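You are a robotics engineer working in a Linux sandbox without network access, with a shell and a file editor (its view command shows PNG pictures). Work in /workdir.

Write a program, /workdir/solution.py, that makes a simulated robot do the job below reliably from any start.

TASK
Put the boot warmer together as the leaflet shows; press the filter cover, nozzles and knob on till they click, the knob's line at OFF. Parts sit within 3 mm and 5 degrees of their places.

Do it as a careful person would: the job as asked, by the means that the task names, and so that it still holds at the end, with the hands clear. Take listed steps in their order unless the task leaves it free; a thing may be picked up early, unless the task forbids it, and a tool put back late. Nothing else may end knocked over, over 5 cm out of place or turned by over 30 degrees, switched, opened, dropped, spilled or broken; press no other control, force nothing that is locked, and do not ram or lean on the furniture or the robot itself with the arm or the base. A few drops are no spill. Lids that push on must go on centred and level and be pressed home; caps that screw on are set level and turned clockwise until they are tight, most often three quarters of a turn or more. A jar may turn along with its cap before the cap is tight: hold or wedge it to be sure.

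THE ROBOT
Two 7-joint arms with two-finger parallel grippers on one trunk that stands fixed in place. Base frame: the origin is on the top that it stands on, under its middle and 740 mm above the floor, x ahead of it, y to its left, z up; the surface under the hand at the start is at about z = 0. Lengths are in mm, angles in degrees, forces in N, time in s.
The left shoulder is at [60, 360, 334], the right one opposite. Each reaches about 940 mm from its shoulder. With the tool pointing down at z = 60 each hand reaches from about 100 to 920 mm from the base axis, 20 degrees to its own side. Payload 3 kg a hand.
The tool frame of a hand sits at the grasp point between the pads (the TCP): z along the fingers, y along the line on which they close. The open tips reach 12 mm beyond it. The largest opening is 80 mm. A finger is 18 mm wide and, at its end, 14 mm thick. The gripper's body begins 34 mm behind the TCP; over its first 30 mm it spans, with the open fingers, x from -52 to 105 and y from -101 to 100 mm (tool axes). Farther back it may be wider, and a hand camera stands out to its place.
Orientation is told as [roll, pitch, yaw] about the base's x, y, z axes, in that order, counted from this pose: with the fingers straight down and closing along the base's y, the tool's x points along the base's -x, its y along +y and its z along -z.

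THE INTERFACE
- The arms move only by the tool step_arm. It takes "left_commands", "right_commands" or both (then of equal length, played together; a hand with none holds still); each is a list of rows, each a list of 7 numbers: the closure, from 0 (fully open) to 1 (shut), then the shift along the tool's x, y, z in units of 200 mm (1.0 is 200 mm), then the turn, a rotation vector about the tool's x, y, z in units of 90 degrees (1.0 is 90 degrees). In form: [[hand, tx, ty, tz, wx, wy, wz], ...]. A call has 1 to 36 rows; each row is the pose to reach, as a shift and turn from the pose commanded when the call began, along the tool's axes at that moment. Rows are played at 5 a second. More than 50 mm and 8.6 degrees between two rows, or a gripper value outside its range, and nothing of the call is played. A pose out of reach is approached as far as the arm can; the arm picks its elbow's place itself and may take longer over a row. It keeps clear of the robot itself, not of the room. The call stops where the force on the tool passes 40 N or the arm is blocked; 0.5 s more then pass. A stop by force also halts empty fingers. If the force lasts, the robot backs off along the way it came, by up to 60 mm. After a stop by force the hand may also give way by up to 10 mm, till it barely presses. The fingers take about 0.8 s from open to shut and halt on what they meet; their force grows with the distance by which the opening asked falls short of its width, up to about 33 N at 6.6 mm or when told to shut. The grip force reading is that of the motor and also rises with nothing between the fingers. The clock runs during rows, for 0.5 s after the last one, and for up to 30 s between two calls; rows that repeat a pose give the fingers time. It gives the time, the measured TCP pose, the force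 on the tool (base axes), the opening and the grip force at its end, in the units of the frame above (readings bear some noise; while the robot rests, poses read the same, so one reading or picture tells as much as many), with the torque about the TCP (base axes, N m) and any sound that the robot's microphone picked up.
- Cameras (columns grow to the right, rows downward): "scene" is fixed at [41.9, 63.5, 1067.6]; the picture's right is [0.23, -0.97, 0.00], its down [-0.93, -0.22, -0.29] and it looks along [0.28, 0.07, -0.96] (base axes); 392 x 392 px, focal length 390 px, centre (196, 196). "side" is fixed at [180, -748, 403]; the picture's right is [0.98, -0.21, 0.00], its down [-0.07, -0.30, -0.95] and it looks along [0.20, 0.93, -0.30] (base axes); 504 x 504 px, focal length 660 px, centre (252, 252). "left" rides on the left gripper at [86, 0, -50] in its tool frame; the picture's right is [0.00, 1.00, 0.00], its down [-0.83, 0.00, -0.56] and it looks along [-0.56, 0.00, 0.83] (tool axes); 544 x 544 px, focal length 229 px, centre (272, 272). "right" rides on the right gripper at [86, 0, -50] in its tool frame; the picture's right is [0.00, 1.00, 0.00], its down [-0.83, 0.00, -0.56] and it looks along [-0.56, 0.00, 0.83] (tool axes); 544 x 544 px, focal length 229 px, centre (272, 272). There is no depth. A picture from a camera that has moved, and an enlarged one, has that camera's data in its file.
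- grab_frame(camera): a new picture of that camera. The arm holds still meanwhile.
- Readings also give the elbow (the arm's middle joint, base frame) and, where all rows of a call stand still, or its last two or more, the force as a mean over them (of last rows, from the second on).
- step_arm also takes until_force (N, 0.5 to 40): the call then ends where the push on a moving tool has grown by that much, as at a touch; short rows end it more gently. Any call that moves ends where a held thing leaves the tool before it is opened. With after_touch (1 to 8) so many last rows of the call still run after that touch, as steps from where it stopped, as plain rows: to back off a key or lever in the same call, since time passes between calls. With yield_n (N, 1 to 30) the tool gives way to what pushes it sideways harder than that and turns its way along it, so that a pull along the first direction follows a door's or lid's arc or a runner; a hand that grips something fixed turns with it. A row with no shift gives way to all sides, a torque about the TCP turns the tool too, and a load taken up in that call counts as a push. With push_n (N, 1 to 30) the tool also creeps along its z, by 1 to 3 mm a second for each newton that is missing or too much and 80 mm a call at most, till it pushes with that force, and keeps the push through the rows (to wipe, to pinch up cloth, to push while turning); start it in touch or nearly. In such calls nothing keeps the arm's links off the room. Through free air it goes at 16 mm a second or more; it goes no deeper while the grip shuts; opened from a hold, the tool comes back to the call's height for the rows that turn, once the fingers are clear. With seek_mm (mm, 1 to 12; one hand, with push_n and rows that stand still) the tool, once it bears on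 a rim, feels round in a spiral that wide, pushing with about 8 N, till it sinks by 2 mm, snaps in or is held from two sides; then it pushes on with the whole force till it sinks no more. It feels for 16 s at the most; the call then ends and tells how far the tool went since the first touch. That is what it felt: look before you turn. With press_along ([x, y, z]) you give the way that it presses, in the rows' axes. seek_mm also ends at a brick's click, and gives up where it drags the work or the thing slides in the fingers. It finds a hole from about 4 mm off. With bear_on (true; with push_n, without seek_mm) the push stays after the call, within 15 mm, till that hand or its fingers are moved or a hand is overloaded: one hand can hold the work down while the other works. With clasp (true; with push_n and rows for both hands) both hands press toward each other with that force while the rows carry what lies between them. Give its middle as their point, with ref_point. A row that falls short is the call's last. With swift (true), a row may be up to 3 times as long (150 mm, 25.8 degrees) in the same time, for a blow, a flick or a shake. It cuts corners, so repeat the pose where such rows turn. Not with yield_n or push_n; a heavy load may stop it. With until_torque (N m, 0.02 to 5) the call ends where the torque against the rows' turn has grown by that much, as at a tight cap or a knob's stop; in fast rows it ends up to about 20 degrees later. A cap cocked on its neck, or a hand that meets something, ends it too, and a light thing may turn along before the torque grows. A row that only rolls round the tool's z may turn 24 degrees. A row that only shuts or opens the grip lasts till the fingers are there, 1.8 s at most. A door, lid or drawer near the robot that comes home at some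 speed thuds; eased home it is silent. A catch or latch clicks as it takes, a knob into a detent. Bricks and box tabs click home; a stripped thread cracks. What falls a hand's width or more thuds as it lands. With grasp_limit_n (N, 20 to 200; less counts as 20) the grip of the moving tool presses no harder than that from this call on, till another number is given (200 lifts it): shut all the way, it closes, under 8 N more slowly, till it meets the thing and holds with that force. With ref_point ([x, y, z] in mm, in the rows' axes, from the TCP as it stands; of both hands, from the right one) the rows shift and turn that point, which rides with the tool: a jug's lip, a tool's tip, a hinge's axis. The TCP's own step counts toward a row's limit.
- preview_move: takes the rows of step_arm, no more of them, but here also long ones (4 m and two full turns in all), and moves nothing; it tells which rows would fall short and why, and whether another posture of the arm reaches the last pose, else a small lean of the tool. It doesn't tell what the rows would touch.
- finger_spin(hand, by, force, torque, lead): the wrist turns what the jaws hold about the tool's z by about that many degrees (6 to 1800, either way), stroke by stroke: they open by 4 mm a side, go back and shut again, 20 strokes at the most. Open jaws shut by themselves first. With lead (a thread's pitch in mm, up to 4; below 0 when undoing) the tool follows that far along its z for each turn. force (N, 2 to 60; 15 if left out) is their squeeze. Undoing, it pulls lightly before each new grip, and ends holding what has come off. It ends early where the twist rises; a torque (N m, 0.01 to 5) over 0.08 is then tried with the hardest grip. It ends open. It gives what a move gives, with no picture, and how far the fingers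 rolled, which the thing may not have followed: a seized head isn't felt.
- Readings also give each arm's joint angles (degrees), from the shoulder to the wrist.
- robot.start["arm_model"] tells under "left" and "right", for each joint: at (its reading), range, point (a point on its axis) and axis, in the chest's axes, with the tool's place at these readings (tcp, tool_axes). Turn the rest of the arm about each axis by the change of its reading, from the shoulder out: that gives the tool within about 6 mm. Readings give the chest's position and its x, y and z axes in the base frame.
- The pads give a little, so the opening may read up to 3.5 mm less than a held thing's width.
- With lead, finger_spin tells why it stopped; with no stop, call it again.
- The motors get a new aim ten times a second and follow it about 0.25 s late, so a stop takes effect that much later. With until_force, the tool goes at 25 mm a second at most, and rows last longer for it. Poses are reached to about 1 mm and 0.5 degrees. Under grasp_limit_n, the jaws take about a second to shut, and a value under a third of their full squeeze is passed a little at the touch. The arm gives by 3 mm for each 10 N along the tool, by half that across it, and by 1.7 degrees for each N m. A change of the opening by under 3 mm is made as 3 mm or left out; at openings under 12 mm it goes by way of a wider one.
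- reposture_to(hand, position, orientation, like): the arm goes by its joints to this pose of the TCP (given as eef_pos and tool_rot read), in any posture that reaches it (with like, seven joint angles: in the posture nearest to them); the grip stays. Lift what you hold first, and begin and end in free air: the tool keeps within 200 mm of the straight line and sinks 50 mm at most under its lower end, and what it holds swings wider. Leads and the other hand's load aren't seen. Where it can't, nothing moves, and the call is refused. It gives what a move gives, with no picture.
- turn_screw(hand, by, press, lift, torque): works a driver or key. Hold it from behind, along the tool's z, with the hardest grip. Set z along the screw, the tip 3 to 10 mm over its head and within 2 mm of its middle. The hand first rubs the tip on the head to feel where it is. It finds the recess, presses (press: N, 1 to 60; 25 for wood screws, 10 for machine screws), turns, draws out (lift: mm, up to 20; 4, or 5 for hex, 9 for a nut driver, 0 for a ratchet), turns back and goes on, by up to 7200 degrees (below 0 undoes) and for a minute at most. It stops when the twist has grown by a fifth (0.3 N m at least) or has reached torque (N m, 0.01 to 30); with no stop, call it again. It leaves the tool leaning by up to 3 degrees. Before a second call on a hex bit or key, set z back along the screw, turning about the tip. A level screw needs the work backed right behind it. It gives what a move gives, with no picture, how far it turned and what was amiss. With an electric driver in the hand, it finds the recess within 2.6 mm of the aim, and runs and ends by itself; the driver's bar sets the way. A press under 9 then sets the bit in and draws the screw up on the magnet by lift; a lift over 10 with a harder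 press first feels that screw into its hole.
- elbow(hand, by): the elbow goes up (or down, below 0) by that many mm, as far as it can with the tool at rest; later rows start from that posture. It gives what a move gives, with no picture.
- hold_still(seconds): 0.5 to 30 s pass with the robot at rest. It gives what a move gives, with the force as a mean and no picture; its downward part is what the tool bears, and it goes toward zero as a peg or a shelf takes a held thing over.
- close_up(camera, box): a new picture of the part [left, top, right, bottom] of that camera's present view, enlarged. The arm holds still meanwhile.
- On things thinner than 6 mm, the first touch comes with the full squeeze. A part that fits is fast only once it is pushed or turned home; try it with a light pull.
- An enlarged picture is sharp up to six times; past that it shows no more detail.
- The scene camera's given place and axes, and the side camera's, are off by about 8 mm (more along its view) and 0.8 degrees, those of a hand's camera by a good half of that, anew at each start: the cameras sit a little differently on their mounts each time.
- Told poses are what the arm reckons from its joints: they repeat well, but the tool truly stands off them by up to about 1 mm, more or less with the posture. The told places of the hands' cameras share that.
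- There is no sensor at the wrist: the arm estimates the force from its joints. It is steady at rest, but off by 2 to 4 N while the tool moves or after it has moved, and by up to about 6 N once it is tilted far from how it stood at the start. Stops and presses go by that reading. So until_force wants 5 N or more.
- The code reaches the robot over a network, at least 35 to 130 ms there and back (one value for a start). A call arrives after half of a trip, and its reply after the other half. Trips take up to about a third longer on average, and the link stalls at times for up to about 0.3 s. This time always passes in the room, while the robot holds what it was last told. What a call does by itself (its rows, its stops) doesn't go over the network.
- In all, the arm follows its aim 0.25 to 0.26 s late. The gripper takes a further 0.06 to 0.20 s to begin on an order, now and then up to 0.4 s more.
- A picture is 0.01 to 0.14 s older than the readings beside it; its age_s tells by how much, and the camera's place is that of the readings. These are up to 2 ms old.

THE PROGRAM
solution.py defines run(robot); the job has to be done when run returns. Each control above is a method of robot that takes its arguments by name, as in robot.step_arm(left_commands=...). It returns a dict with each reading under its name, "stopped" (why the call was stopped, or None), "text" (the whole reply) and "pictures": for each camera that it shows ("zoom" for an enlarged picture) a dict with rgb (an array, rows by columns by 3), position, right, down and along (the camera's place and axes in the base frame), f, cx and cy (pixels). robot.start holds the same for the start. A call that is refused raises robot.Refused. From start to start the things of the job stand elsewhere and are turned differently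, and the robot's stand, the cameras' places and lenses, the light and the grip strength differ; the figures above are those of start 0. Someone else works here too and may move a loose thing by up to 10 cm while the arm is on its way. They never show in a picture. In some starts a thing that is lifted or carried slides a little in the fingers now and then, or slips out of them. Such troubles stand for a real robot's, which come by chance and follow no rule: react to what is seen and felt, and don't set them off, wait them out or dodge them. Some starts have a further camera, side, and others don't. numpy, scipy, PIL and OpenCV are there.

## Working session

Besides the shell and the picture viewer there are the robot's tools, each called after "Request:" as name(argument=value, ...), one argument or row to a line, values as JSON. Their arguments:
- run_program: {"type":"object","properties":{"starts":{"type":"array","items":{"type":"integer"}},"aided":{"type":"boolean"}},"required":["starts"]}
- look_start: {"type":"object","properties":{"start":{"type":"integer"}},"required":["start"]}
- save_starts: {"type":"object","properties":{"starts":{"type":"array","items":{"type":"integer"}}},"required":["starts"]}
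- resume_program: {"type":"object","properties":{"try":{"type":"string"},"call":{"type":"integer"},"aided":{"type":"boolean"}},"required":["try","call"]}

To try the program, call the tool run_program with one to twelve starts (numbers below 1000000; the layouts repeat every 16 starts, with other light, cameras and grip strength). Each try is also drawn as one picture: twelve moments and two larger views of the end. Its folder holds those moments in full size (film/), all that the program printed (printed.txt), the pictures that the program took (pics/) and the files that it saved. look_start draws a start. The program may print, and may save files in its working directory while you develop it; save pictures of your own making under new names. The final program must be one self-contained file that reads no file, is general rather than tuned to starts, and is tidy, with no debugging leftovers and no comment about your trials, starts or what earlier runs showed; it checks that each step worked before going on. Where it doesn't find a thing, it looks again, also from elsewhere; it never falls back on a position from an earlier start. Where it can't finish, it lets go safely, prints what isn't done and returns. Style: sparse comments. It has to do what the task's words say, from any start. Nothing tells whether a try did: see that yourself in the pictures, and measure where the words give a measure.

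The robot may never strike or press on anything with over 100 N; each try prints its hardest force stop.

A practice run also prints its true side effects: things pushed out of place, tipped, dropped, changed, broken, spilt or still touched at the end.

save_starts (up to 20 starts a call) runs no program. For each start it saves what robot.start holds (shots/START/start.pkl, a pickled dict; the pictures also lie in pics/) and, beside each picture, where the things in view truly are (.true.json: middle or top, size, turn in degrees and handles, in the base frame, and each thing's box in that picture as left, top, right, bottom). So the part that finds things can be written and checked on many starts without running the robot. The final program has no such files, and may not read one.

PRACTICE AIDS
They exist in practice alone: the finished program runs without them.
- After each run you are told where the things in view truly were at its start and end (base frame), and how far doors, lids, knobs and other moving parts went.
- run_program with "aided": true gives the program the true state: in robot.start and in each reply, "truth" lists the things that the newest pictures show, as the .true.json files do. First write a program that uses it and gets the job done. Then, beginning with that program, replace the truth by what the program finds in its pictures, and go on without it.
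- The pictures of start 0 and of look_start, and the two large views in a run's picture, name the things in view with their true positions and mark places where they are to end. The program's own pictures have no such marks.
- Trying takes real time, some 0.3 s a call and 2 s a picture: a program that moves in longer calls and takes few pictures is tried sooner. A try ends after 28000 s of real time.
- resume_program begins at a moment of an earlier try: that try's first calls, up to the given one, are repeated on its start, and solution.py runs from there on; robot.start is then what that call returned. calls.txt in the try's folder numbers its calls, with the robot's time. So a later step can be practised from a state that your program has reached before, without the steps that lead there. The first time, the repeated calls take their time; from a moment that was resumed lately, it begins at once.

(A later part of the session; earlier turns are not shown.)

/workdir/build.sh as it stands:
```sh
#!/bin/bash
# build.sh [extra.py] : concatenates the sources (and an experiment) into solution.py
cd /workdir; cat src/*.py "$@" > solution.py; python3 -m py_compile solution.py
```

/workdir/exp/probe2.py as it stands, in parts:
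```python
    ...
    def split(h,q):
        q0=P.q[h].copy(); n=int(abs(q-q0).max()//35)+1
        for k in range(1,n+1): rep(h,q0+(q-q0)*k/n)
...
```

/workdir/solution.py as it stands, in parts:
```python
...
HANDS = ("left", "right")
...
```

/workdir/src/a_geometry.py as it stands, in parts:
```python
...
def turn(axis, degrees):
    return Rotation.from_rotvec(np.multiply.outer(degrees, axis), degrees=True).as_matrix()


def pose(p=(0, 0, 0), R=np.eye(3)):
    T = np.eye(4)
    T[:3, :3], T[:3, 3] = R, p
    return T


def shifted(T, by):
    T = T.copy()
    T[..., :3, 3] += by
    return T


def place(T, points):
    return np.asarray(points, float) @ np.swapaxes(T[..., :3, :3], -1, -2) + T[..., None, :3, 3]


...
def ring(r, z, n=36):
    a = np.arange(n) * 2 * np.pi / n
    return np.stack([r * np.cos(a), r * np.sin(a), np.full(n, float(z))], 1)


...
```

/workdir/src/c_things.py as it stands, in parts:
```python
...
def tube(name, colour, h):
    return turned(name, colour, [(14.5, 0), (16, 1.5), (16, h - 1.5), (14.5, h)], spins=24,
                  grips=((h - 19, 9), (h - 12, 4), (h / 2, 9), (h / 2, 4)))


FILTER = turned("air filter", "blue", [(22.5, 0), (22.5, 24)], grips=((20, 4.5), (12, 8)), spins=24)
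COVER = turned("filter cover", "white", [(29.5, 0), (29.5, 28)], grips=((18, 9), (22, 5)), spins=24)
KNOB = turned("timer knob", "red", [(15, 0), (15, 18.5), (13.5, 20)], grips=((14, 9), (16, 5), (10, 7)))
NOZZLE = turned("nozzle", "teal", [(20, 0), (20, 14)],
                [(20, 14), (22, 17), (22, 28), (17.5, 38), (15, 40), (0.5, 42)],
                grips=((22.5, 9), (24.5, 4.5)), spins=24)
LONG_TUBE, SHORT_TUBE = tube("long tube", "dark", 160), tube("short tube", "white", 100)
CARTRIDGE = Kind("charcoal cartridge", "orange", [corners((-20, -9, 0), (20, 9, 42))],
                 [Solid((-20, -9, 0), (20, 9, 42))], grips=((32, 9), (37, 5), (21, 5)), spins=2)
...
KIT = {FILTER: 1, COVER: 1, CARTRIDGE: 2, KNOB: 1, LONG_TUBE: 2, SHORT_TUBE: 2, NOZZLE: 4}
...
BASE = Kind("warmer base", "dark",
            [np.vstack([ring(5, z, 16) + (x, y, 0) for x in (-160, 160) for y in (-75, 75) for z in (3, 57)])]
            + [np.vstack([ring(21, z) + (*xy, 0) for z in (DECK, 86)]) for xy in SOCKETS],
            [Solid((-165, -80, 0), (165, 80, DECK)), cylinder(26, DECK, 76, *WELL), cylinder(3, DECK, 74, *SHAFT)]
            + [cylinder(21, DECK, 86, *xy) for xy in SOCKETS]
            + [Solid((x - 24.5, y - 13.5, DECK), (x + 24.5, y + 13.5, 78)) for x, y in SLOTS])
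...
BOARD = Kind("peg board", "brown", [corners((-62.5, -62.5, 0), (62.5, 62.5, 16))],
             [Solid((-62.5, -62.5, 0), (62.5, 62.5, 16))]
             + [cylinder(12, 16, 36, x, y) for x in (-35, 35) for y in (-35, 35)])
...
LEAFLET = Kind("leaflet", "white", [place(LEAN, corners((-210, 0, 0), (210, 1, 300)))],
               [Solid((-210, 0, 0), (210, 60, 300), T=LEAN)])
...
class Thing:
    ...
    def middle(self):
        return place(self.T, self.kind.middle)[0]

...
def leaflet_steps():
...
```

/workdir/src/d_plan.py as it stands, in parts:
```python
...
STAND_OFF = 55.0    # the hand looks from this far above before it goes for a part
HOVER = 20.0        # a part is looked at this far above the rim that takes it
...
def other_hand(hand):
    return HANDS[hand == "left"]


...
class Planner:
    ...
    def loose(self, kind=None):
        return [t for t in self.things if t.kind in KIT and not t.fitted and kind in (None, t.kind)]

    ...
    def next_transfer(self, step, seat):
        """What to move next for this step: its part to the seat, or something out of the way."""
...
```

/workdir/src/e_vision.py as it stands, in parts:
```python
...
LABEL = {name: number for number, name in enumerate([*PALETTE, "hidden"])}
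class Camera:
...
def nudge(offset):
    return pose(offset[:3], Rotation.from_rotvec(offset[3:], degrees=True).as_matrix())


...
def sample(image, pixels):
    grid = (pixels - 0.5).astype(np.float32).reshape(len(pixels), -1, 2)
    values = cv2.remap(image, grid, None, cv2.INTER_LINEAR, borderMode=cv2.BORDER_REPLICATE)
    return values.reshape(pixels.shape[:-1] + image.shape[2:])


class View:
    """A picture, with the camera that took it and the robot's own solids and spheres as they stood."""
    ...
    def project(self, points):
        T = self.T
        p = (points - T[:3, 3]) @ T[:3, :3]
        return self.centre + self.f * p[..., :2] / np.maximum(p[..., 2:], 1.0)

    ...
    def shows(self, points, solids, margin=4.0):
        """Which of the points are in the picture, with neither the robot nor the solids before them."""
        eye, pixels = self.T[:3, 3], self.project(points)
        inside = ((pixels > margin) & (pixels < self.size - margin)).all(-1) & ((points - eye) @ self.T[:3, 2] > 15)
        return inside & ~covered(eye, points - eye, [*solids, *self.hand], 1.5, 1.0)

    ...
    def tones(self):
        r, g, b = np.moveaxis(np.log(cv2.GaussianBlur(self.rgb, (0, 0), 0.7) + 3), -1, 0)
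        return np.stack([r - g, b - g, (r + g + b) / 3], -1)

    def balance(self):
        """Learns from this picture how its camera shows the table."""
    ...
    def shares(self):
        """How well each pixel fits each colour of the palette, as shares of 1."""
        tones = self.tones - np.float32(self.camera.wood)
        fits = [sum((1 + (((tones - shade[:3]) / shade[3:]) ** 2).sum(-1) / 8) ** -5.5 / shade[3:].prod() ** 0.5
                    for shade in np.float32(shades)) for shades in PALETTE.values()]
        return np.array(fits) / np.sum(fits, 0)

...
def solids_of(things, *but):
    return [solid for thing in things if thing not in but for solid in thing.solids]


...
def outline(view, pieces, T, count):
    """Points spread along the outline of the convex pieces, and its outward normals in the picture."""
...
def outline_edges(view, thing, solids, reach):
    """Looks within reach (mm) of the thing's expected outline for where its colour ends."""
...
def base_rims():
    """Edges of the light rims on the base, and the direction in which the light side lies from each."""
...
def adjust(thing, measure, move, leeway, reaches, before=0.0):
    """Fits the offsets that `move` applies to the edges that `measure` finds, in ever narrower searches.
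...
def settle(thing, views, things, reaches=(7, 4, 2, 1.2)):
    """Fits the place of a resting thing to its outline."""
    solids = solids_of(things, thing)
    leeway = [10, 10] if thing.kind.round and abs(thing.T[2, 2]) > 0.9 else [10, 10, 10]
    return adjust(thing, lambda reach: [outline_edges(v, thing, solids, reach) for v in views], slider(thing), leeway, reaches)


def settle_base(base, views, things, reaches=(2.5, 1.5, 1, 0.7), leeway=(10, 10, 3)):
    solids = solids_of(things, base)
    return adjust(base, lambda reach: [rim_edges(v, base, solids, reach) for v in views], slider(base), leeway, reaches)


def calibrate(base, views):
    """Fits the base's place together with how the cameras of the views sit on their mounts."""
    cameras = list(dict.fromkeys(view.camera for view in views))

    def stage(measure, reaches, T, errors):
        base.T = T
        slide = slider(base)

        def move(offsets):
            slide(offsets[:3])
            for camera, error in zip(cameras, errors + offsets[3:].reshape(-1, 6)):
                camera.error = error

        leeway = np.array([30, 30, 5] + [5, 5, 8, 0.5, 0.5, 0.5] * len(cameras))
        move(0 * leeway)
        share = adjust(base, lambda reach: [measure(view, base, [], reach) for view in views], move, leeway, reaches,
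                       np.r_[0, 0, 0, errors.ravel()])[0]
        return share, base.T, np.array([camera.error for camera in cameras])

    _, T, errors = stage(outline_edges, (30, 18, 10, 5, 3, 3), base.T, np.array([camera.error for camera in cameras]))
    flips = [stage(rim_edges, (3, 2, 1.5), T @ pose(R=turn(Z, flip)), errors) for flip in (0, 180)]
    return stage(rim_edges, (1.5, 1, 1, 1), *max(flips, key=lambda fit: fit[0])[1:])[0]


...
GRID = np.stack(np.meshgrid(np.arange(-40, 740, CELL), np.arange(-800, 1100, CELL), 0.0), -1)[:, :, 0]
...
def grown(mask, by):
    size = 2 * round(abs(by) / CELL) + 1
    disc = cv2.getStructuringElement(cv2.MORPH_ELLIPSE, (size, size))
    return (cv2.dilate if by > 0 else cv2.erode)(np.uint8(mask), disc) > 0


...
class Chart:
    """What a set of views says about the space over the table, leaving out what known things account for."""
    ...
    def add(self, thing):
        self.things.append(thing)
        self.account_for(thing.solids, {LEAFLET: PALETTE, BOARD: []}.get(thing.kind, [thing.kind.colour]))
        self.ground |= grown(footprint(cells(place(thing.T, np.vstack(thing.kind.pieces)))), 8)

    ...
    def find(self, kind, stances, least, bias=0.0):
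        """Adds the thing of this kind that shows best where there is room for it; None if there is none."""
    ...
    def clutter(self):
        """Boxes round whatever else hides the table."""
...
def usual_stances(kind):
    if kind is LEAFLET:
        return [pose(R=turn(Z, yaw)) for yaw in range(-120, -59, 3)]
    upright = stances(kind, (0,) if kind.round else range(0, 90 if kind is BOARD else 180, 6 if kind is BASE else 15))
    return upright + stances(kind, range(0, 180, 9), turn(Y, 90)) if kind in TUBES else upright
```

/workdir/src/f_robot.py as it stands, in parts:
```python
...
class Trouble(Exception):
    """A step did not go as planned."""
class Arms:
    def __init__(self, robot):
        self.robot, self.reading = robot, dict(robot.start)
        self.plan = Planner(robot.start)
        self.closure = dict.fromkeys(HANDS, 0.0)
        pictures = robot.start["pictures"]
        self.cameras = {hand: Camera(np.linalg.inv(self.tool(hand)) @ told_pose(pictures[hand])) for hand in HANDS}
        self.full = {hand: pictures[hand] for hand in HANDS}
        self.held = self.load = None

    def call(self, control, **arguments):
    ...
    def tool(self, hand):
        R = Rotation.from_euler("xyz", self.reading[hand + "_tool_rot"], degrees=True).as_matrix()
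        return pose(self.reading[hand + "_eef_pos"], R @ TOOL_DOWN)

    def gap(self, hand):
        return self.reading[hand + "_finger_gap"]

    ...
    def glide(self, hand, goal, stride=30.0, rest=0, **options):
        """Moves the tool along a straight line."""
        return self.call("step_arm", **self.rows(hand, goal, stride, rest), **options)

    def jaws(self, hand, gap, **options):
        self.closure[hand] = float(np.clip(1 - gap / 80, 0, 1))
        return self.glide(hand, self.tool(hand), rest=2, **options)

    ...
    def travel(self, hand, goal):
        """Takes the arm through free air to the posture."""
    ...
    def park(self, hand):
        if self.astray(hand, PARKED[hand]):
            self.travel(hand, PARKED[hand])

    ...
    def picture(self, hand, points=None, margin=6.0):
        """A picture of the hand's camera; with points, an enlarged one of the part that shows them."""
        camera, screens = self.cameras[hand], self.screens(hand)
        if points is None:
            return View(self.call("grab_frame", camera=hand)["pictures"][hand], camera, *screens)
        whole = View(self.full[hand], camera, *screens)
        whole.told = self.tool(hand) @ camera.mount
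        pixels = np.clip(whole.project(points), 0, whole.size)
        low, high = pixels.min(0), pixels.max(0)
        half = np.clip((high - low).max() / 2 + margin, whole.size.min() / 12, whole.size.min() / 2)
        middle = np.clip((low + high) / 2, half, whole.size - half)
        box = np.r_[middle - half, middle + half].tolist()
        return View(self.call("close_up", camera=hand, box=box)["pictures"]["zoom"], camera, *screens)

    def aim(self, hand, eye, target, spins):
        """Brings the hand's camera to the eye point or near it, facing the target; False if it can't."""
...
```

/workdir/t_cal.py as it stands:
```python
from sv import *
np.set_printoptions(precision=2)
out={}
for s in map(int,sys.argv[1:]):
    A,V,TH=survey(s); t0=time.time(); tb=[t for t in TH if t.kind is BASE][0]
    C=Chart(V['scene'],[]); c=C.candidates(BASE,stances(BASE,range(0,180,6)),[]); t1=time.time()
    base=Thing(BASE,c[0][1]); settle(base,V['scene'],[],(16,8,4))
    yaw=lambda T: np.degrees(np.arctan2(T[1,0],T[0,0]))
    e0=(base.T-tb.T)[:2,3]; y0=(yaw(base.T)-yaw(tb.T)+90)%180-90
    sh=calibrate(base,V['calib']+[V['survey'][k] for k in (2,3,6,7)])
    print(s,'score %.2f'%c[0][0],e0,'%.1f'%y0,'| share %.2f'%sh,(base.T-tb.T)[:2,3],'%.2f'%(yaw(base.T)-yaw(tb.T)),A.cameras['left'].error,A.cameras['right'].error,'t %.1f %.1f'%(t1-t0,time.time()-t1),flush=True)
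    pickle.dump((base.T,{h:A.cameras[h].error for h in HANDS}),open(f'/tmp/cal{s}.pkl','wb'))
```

View /tmp/a.png

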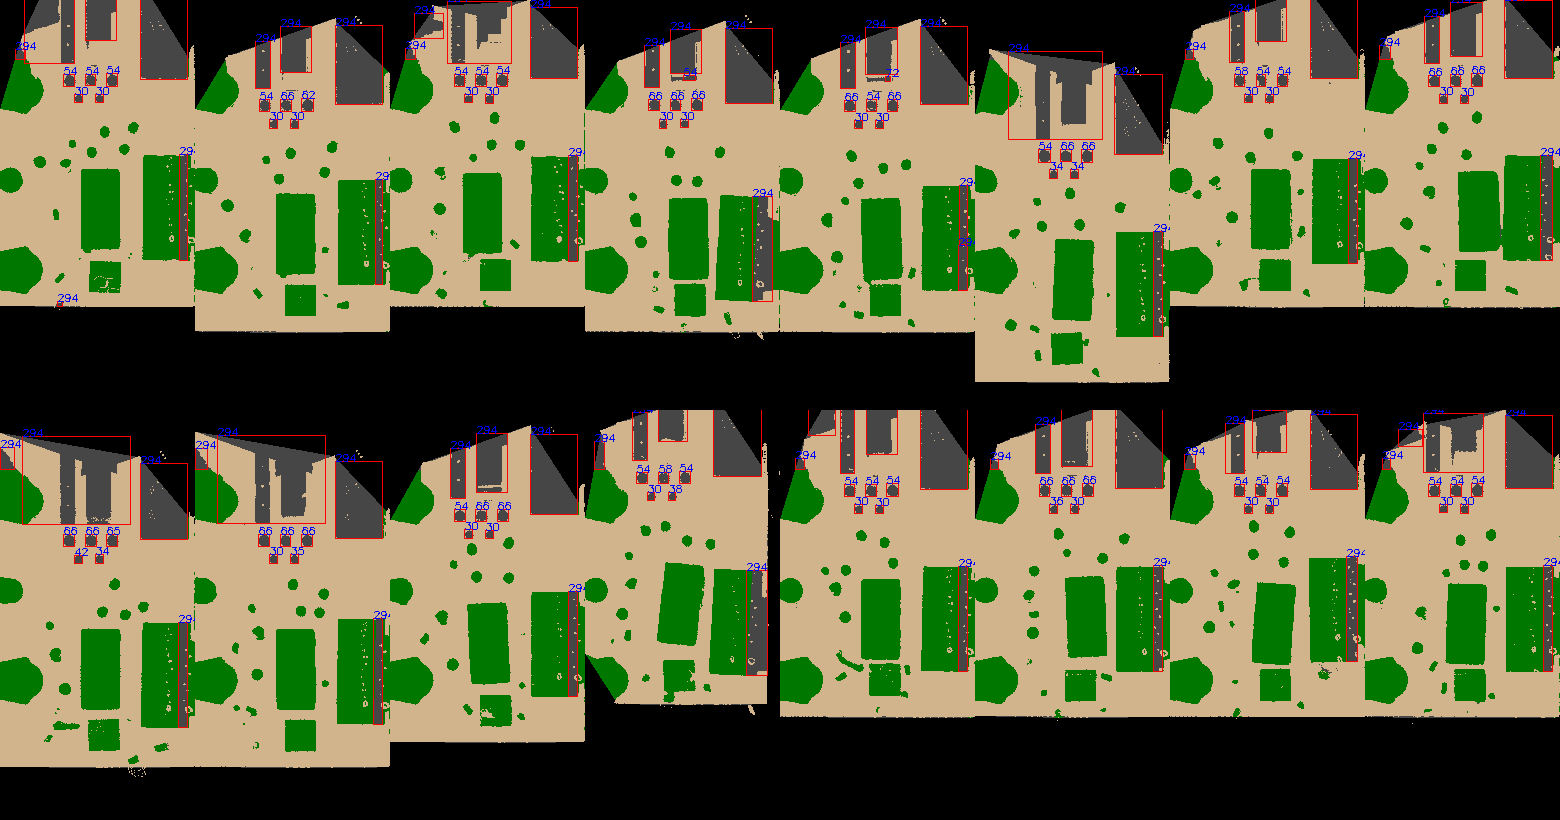

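```bash
cd /workdir
python3 - <<'EOF'
p='src/e_vision.py'; s=open(p).read()
i=s.index("def calibrate(")
s=s[:i]+'''def settle_held(part, tool, view, things, reaches=(5, 3, 1.5, 1, 0.7)):
    """Fits how the part sits between the pads: they let it slide in their plane and turn about their line."""
    grip, solids = np.linalg.inv(tool) @ part.T, solids_of(things, part)

    def move(offsets):
        part.T = tool @ nudge(np.r_[offsets[:3], 0, offsets[3], 0]) @ grip
    return adjust(part, lambda reach: [outline_edges(view, part, solids, reach)], move, (4, 1.5, 3, 3), reaches)


def knob_line(knob, view):
    """Turns the knob's frame so that its y runs along the white line on its top; False if none shows."""
    points = place(knob.T, np.array([ring(r, KNOB.height, 360) for r in np.linspace(6, 12, 9)]))
    pale = np.where(view.shows(points, []), -sample(view.tones[..., 0], view.project(points)), np.nan)
    pale = np.nan_to_num(pale - np.nanmedian(pale, 1, keepdims=True)).clip(0).mean(0)
    peak = gaussian_filter1d(pale, 5, mode="wrap").argmax()
    near = np.arange(peak - 16, peak + 17)
    weights = (pale[near % 360] - 0.4 * pale.max()).clip(0)
    if pale[peak] < 0.18 or (pale > pale[peak] / 2).sum() > 45:
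        return False
    knob.T = knob.T @ pose(R=turn(Z, weights @ near / weights.sum() - 90))
    return True


def ring_end_down(tube, view):
    """Turns a lying tube's frame so that its foot is the end with the teal ring."""
    over = pose(tube.kind.height * Z, turn(X, 180))

    def teal(T):
        points = place(T, np.array([ring(16, z) for z in np.arange(22.0, 33)]))
        facing = ((points - place(T, (0, 0, 27))) * (view.T[:3, 3] - points)).sum(-1) > 0
        return (sample(view.shares[LABEL["teal"]], view.project(points)) * facing).sum()

    tube.T = max(tube.T, tube.T @ over, key=teal)


'''+s[i:]
open(p,'w').write(s)

p='src/f_robot.py'; s=open(p).read()
s=s.replace('''        self.full = {hand''','''        self.cameras["scene"] = Camera()
        self.full = {hand''')
s=s.replace('''return View(self.call("grab_frame", camera=hand)["pictures"][hand], camera, *screens)''','''return View(self.call("grab_frame", camera=hand)["pictures"][hand], camera, *screens).balance()''')
open(p,'w').write(s)
EOF
cat > src/g_task.py <<'EOF'
# ---------------------------------------------------------------- the job

ANY_SPIN = (0, 180, 25, -25, 155, -155, 60, -60, 120, -120)
# From the base's middle, for the left hand: the eye, the point looked at, and the tool's turns to choose from.
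VIEWPOINTS = [((-140, 370, 480), (-100, 290, 0), ANY_SPIN), ((90, 390, 480), (60, 300, 0), ANY_SPIN),
              ((70, 40, 450), (35, 12, 0), (0, 20, -20, 180)), ((-110, 90, 420), (-55, 27, 0), (70, 90, 50, 110, -70, -90))]
SEARCH_ORDER = (NOZZLE, FILTER, CARTRIDGE, KNOB, LONG_TUBE, COVER, SHORT_TUBE)


def shell_of(thing):
    return place(thing.T, np.vstack(thing.kind.pieces))


class Job:
    def __init__(self, robot):
        self.arms = Arms(robot)
        self.plan = self.arms.plan
        self.steps = leaflet_steps()

    def seat(self, step):
        return self.plan.base.T @ step.seat

    def follow_base(self):
        for step in self.steps:
            if step.part:
                step.part.T = self.seat(step)

    def look_round(self, middle, close=False):
        """Pictures from both hands all round the place; with close, enlarged ones of its middle too."""
        views, zooms = [], []
        for hand, side in zip(HANDS, (1, -1)):
            for eye, target, spins in VIEWPOINTS:
                if self.arms.aim(hand, middle + np.multiply(eye, (1, side, 1)), middle + np.multiply(target, (1, side, 1)),
                                 side * np.array(spins)):
                    views.append(self.arms.picture(hand))
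                    if close and eye[1] < 200:
                        zooms.append(self.arms.picture(hand, shell_of(self.plan.base)))
        return views, zooms

    def begin(self):
        arms, plan = self.arms, self.plan
        for hand in HANDS:
            arms.glide(hand, shifted(arms.tool(hand), 120 * Z))
        for hand in HANDS:
            arms.park(hand)
        plan.base = Chart([arms.picture("scene")]).find(BASE, usual_stances(BASE), 0.4)
        if not plan.base:
            plan.base = Chart(self.look_round(400 * X)[0], plan.fixtures).find(BASE, usual_stances(BASE), 0.4)
        if not plan.base:
            raise Trouble("the warmer's base is nowhere to be seen")
        views, zooms = self.look_round(plan.base.T[:3, 3], True)
        if calibrate(plan.base, zooms + views) < 0.35:
            raise Trouble("the base's rims can't be made out")
        plan.home = plan.base.T
        self.take_stock(views)

    def take_stock(self, views):
        plan = self.plan
        chart = Chart(views, plan.fixtures)
        fitted = [step.part for step in self.steps if step.part]
        for thing in (plan.base, *fitted):
            chart.add(thing)
        bias = -np.maximum(np.linalg.norm(GRID - plan.base.T[:3, 3], axis=-1) - 350, 0) / 700
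        chart.find(LEAFLET, usual_stances(LEAFLET), 0.05, bias)
        chart.find(BOARD, usual_stances(BOARD), 0.4, bias)
        for kind in SEARCH_ORDER:
            for _ in range(KIT[kind] - sum(part.kind is kind for part in fitted)):
                chart.find(kind, usual_stances(kind), 0.3, bias)
        plan.things, plan.unseen = chart.things, chart.clutter()
        bare = chart.wood & grown(chart.table, -45) & (np.linalg.norm(GRID - plan.base.T[:3, 3], axis=-1) < 480)
        plan.bare_table = GRID[::5, ::5][bare[::5, ::5]]
        for part in plan.loose():
            if part.kind is KNOB or not part.upright:
                self.inspect(part)

    def inspect(self, part):
        for hand in sorted(HANDS, key=lambda h: abs(np.linalg.norm(part.middle - self.plan.chains[h].shoulder) - 450)):
            if self.arms.aim(hand, part.middle * (1, 1, 0) + 380 * Z, part.middle, ANY_SPIN):
                view = self.arms.picture(hand, shell_of(part))
                settle(part, [view], self.plan.things)
                if part.kind is KNOB:
                    return knob_line(part, view)
                return ring_end_down(part, view)

    def pick(self, transfer):
        arms, plan, part = self.arms, self.plan, transfer.part
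        hand, grasp = transfer.pick.hand, transfer.pick.grasp
        arms.park(other_hand(hand))
        arms.jaws(hand, grasp.gap)
        arms.travel(hand, transfer.pick.q_above)
        arms.glide(hand, shifted(part.T @ grasp.T, STAND_OFF * Z), rest=2)
        view = arms.picture(hand, shell_of(part), 15)
        share, count = settle(part, [view], plan.things, (6, 3, 1.5, 1, 0.7))
        if part.kind is KNOB:
            knob_line(part, view)
        T = part.T @ grasp.T
        arms.glide(hand, shifted(T, (STAND_OFF - 10) * Z))
        if arms.glide(hand, T, 10, 1, until_force=10)["stopped"]:
            raise Trouble("the hand met something")
        arms.jaws(hand, 0)
        if not -5 < arms.gap(hand) - grasp.width < 2:
            raise Trouble("no hold")
        grip = np.linalg.inv(arms.tool(hand)) @ part.T
        grip[1, 3] -= place(grip, part.kind.middle)[0, 1]
        arms.held, arms.load = part, place(grip, part.kind.shell)
        arms.glide(hand, shifted(arms.tool(hand), STAND_OFF * Z), 15)
        return grip

    def fit(self, step, transfer, grip):
        arms, plan, part = self.arms, self.plan, transfer.part
        hand = transfer.pick.hand
        spin = pose(R=turn(Z, transfer.put.grasp.spin - transfer.pick.grasp.spin))
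        arms.travel(hand, transfer.put.q_above)
        arms.glide(hand, shifted(self.seat(step) @ spin @ np.linalg.inv(grip), (step.depth + HOVER) * Z), rest=2)
        part.T = arms.tool(hand) @ grip
        settle_base(plan.base, [arms.picture(hand)], plan.things)
        self.follow_base()
        arms.glide(hand, shifted(self.seat(step) @ spin @ np.linalg.inv(grip), (step.depth + 8) * Z), rest=2)
        part.T = arms.tool(hand) @ grip
        mouth = place(self.seat(step), ring(32, step.depth))
        view = arms.picture(hand, np.vstack([mouth, shell_of(part)]))
        settle_held(part, arms.tool(hand), view, [])
        if step.kind is not NOZZLE:
            settle_base(plan.base, [view], plan.things, (1.5, 1, 0.7), (2, 2, 0.2))
        self.follow_base()
        if part.kind is KNOB:
            knob_line(part, view)
        grip = np.linalg.inv(arms.tool(hand)) @ part.T
        home = self.seat(step) @ spin @ np.linalg.inv(grip)
        arms.glide(hand, shifted(home, (step.depth + 4) * Z), rest=2)
        arms.glide(hand, shifted(home, -3 * Z), 3, until_force=8)
        down = (-Z @ arms.tool(hand)[:3, :3]).tolist()
        if arms.tool(hand)[2, 3] - home[2, 3] > step.depth - 4:
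            arms.glide(hand, arms.tool(hand), rest=8, push_n=25 if step.clicks else 10, seek_mm=4, press_along=down)
        elif step.clicks or arms.tool(hand)[2, 3] - home[2, 3] > 1.5:
            arms.glide(hand, arms.tool(hand), rest=8, push_n=28, press_along=down)
        arms.jaws(hand, transfer.put.grasp.gap)
        arms.held = arms.load = None
        step.part, part.fitted = part, True
        self.follow_base()
        arms.glide(hand, shifted(arms.tool(hand), (step.depth + HOVER) * Z), 15)

    def put_down(self, transfer, grip):
        arms, part, hand = self.arms, transfer.part, transfer.pick.hand
        spin = pose(R=turn(Z, transfer.put.grasp.spin - transfer.pick.grasp.spin))
        T = transfer.goal @ spin @ np.linalg.inv(grip)
        arms.travel(hand, transfer.put.q_above)
        arms.glide(hand, shifted(T, 12 * Z), 15)
        arms.glide(hand, shifted(T, -4 * Z), 3, until_force=6)
        part.T = transfer.goal @ spin
        arms.jaws(hand, transfer.put.grasp.gap)
        arms.held = arms.load = None
        arms.glide(hand, shifted(arms.tool(hand), STAND_OFF * Z), 15)

    def advance(self, step):
        seat = self.seat(step)
        transfer = self.plan.next_transfer(step, seat)
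        if not transfer or not transfer.put:
            raise Trouble(f"no way to get at the {step.kind.name}")
        grip = self.pick(transfer)
        if transfer.goal is seat:
            self.fit(step, transfer, grip)
        else:
            self.put_down(transfer, grip)

    def run(self):
        self.begin()
        for step in self.steps:
            while not step.part:
                self.advance(step)
        for hand in HANDS:
            self.arms.park(hand)


def run(robot):
    try:
        Job(robot).run()
    except Trouble as trouble:
        print(trouble)
EOF
cat > exp/debug.py <<'EOF'


# ---- development logging
import time as _time, pickle as _pickle
np.set_printoptions(precision=1, suppress=True, linewidth=220)
_LOG = open('debug.txt', 'w', buffering=1)
def _say(*a): print(*a, file=_LOG)
_N = [0]; _ARMS = []
_call = Arms.call
def _logged(self, control, **k):
    if not _ARMS: _ARMS.append(self)
    _N[0] += 1
    try: r = _call(self, control, **k)
    except Trouble as e: _say(f'#{_N[0]}', e); raise
    h = k.get('hand') or ('left' if 'left_commands' in k else 'right')
    opts = {a: b for a, b in k.items() if not a.endswith('commands') and a not in ('position', 'orientation', 'like', 'hand', 'box', 'press_along')}
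    if control == 'step_arm' or r.get('stopped') or r.get('heard'):
        _say(f"  #{_N[0]} t{r['clock']} {control[:4]} {h[0]}", opts or '', self.tool(h)[:3, 3], 'F', np.array(r[h + '_ft_force']), 'gap', self.gap(h), r[h + '_gripper_force'],
             str(r.get('stopped') or '')[:70], ('HEARD ' + str(r['heard'])) if r.get('heard') else '', r.get(f'the {h} tool went since the first touch', ''))
    return r
Arms.call = _logged
def _overlay(view, things, name):
    im = np.ascontiguousarray(np.clip(255 * (view.rgb / 255) ** 0.75, 0, 255).astype(np.uint8))
    for th in things:
        pts = base_rims()[0] if th.kind is BASE else outline(view, th.kind.pieces, th.T, 70)[0]
        for u in view.project(place(th.T, pts)):
            if abs(u).max() < 3000: cv2.circle(im, tuple(((u - .5) * 16).astype(int).tolist()), 14, (255, 255, 0), -1, cv2.LINE_AA, 4)
    cv2.imwrite(f'v{_N[0]:03d}_{name}.png', im[..., ::-1])
def _wrap_fit(name):
    f = globals()[name]
    def g(thing, *a, **k):
        T0 = thing.T; r = f(thing, *a, **k)
        views = [x for x in a if isinstance(x, View)] or a[0]
        if len(views) == 1:
            rv = Rotation.from_matrix(thing.T[:3, :3] @ T0[:3, :3].T).as_rotvec(degrees=True)
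            _say(f'  {name} {thing.kind.name} ->', thing.T[:3, 3], 'by', thing.T[:3, 3] - T0[:3, 3], rv, np.round(r, 2).tolist() if r is not None else '')
            _overlay(views[0], [thing], name)
        return r
    globals()[name] = g
for _n in ('settle', 'settle_base', 'settle_held', 'knob_line', 'ring_end_down'): _wrap_fit(_n)
_next = Planner.next_transfer
def _next_logged(self, step, seat, *a, **k):
    t0 = _time.time(); t = _next(self, step, seat, *a, **k)
    _say(f'== #{_N[0]}', step.kind.name, t and (t.part.kind.name, t.part.middle, 'FIT' if t.goal is seat else t.goal[:3, 3], t.pick.hand, 'tilt', t.pick.grasp.tilt, 'z', round(t.pick.grasp.T[2, 3]), 'cost', round(t.cost)), round(_time.time() - t0), 's')
    return t
Planner.next_transfer = _next_logged
_stock = Job.take_stock
def _stock_logged(self, *a, **k):
    r = _stock(self, *a, **k)
    _say(f'STOCK #{_N[0]}', ' '.join(f"{t.kind.name.split()[-1][:4]}{t.middle.round().astype(int)}{getattr(t, 'score', 0):.2f}" for t in self.plan.things if not t.fitted))
    _say('  cams', *[self.arms.cameras[h].error for h in HANDS])
    return r
Job.take_stock = _stock_logged
_init = Trouble.__init__
def _trouble(self, *a): _say(f'TROUBLE #{_N[0]}', *a); _init(self, *a)
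Trouble.__init__ = _trouble
EOF
./build.sh exp/debug.py
```

```text
(no output)
```

Request:
run_program(
  starts=[0],
)

```text
start 0: the program crashed; ended at 66 s after 51 calls; force stops 0; side effects: none; picture: runs/023_start0/film.png
truly, at the start (base frame, mm): warmer base middle [362.0, 135.0, 43.0], turned -88.0 degrees; long tube middle [215.0, 473.0, 80.0], turned -73.0 degrees; long tube middle [380.0, 480.0, 80.0], turned -34.0 degrees; short tube middle [467.0, 420.0, 50.0], turned -5.0 degrees; short tube middle [485.0, 74.0, 50.0], turned 74.0 degrees; charcoal cartridge middle [233.0, 304.0, 21.0], turned 122.0 degrees; charcoal cartridge middle [275.0, 390.0, 21.0], turned -83.0 degrees; air filter middle [169.0, 231.0, 12.0], turned 66.0 degrees; nozzle middle [355.0, -102.0, 21.0], turned 13.0 degrees; nozzle middle [339.0, -199.0, 21.0], turned 8.0 degrees; nozzle middle [429.0, -97.0, 21.0], turned -107.0 degrees; nozzle middle [460.0, -220.0, 21.0], turned 50.0 degrees; filter cover middle [188.0, 94.0, 14.0], turned 146.0 degrees; timer knob middle [282.0, -69.0, 10.0], turned -32.0 degrees; leaflet middle [617.0, 115.0, 133.0], turned -90.0 degrees; peg board middle [378.0, 380.0, 18.0], turned -90.0 degrees
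truly, at the end (base frame, mm): warmer base middle [362.0, 135.0, 43.0], turned -88.0 degrees; long tube middle [215.0, 473.0, 80.0], turned -73.0 degrees; long tube middle [380.0, 480.0, 80.0], turned -34.0 degrees; short tube middle [467.0, 420.0, 50.0], turned -5.0 degrees; short tube middle [485.0, 74.0, 50.0], turned 74.0 degrees; charcoal cartridge middle [233.0, 304.0, 21.0], turned 122.0 degrees; charcoal cartridge middle [275.0, 390.0, 21.0], turned -83.0 degrees; air filter middle [169.0, 231.0, 12.0], turned 66.0 degrees; nozzle middle [355.0, -102.0, 21.0], turned 13.0 degrees; nozzle middle [339.0, -199.0, 21.0], turned 8.0 degrees; nozzle middle [429.0, -97.0, 21.0], turned -107.0 degrees; nozzle middle [460.0, -220.0, 21.0], turned 50.0 degrees; filter cover middle [188.0, 94.0, 14.0], turned 146.0 degrees; timer knob middle [282.0, -69.0, 10.0], turned -32.0 degrees; leaflet middle [617.0, 115.0, 133.0], turned -90.0 degrees; small gear middle [358.0, -323.0, 10.0], turned -79.0 degrees
Traceback (most recent call last):
  File "solution.py", line 1451, in run
    Job(robot).run()
    ~~~~~~~~~~~~~~^^
  File "solution.py", line 1441, in run
    self.begin()
    ~~~~~~~~~~^^
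  File "solution.py", line 1329, in begin
    self.take_stock(views)
    ~~~~~~~~~~~~~~~^^^^^^^
  File "solution.py", line 1502, in _stock_logged
    r = _stock(self, *a, **k)
  File "solution.py", line 1348, in take_stock
    self.inspect(part)
    ~~~~~~~~~~~~^^^^^^
  File "solution.py", line 1356, in inspect
    return knob_line(part, view)
  File "solution.py", line 1489, in g
    _say(f'  {name} {thing.kind.name} ->', thing.T[:3, 3], 'by', thing.T[:3, 3] - T0[:3, 3], rv, np.round(r, 2).tolist() if r is not None else '')
                                                                                                 ~~~~~~~~^^^^^^
numpy._core._exceptions._UFuncOutputCastingError: Cannot cast ufunc 'multiply' output from dtype('float64') to dtype('bool') with casting rule 'same_kind'
```

```bash
cd /workdir; cat runs/023_start0/debug.txt | cut -c1-230 | head -120
```

```text
  #1 t1.4 step l  [341.7 453.1 447.9] F [ 0.5 -0.2 -0.6] gap 80.0 0.1   
  #2 t2.7 step r  [482.7  49.3 491.6] F [-1.   0.3  1.7] gap 80.0 0.1   
  settle warmer base -> [368.1 128.3  -3. ] by [-7.9  4.3  0. ] [0.  0.  2.1] [0.66, 107.0]
  settle timer knob -> [282.9 -68.7   0. ] by [ 0.5 -0.4  0. ] [0. 0. 0.] [0.46, 32.0]
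```

```bash
cd /workdir; ls; wc -l src/*.py exp/*.py; cat build.sh
```

```text
__pycache__
build.sh
cal0.pkl
dev.py
dump.py
exp
fitdim.py
lib0.py
mont.py
pics
probe_data.pkl
rect.py
runs
shots
solution.py
src
start0
sv.py
t_cal.py
t_col.py
t_dbg.py
t_det.py
t_det2.py
t_hard.py
t_lab.py
t_overlay.py
t_plan.py
t_probe.py
t_probe2.py
t_probe3.py
t_probe4.py
t_stat.py
t_why.py
t_why2.py
tile.py
truth.py
  102 src/a_geometry.py
  103 src/b_arm.py
  105 src/c_things.py
  360 src/d_plan.py
  479 src/e_vision.py
  125 src/f_robot.py
  179 src/g_task.py
   56 exp/debug.py
   46 exp/probe.py
   51 exp/probe2.py
   14 exp/rep.py
   34 exp/rp.py
   41 exp/selfcol.py
   26 exp/survey.py
 1721 total
#!/bin/bash
# build.sh [extra.py] : concatenates the sources (and an experiment) into solution.py
cd /workdir; cat src/*.py "$@" > solution.py; python3 -m py_compile solution.py
```

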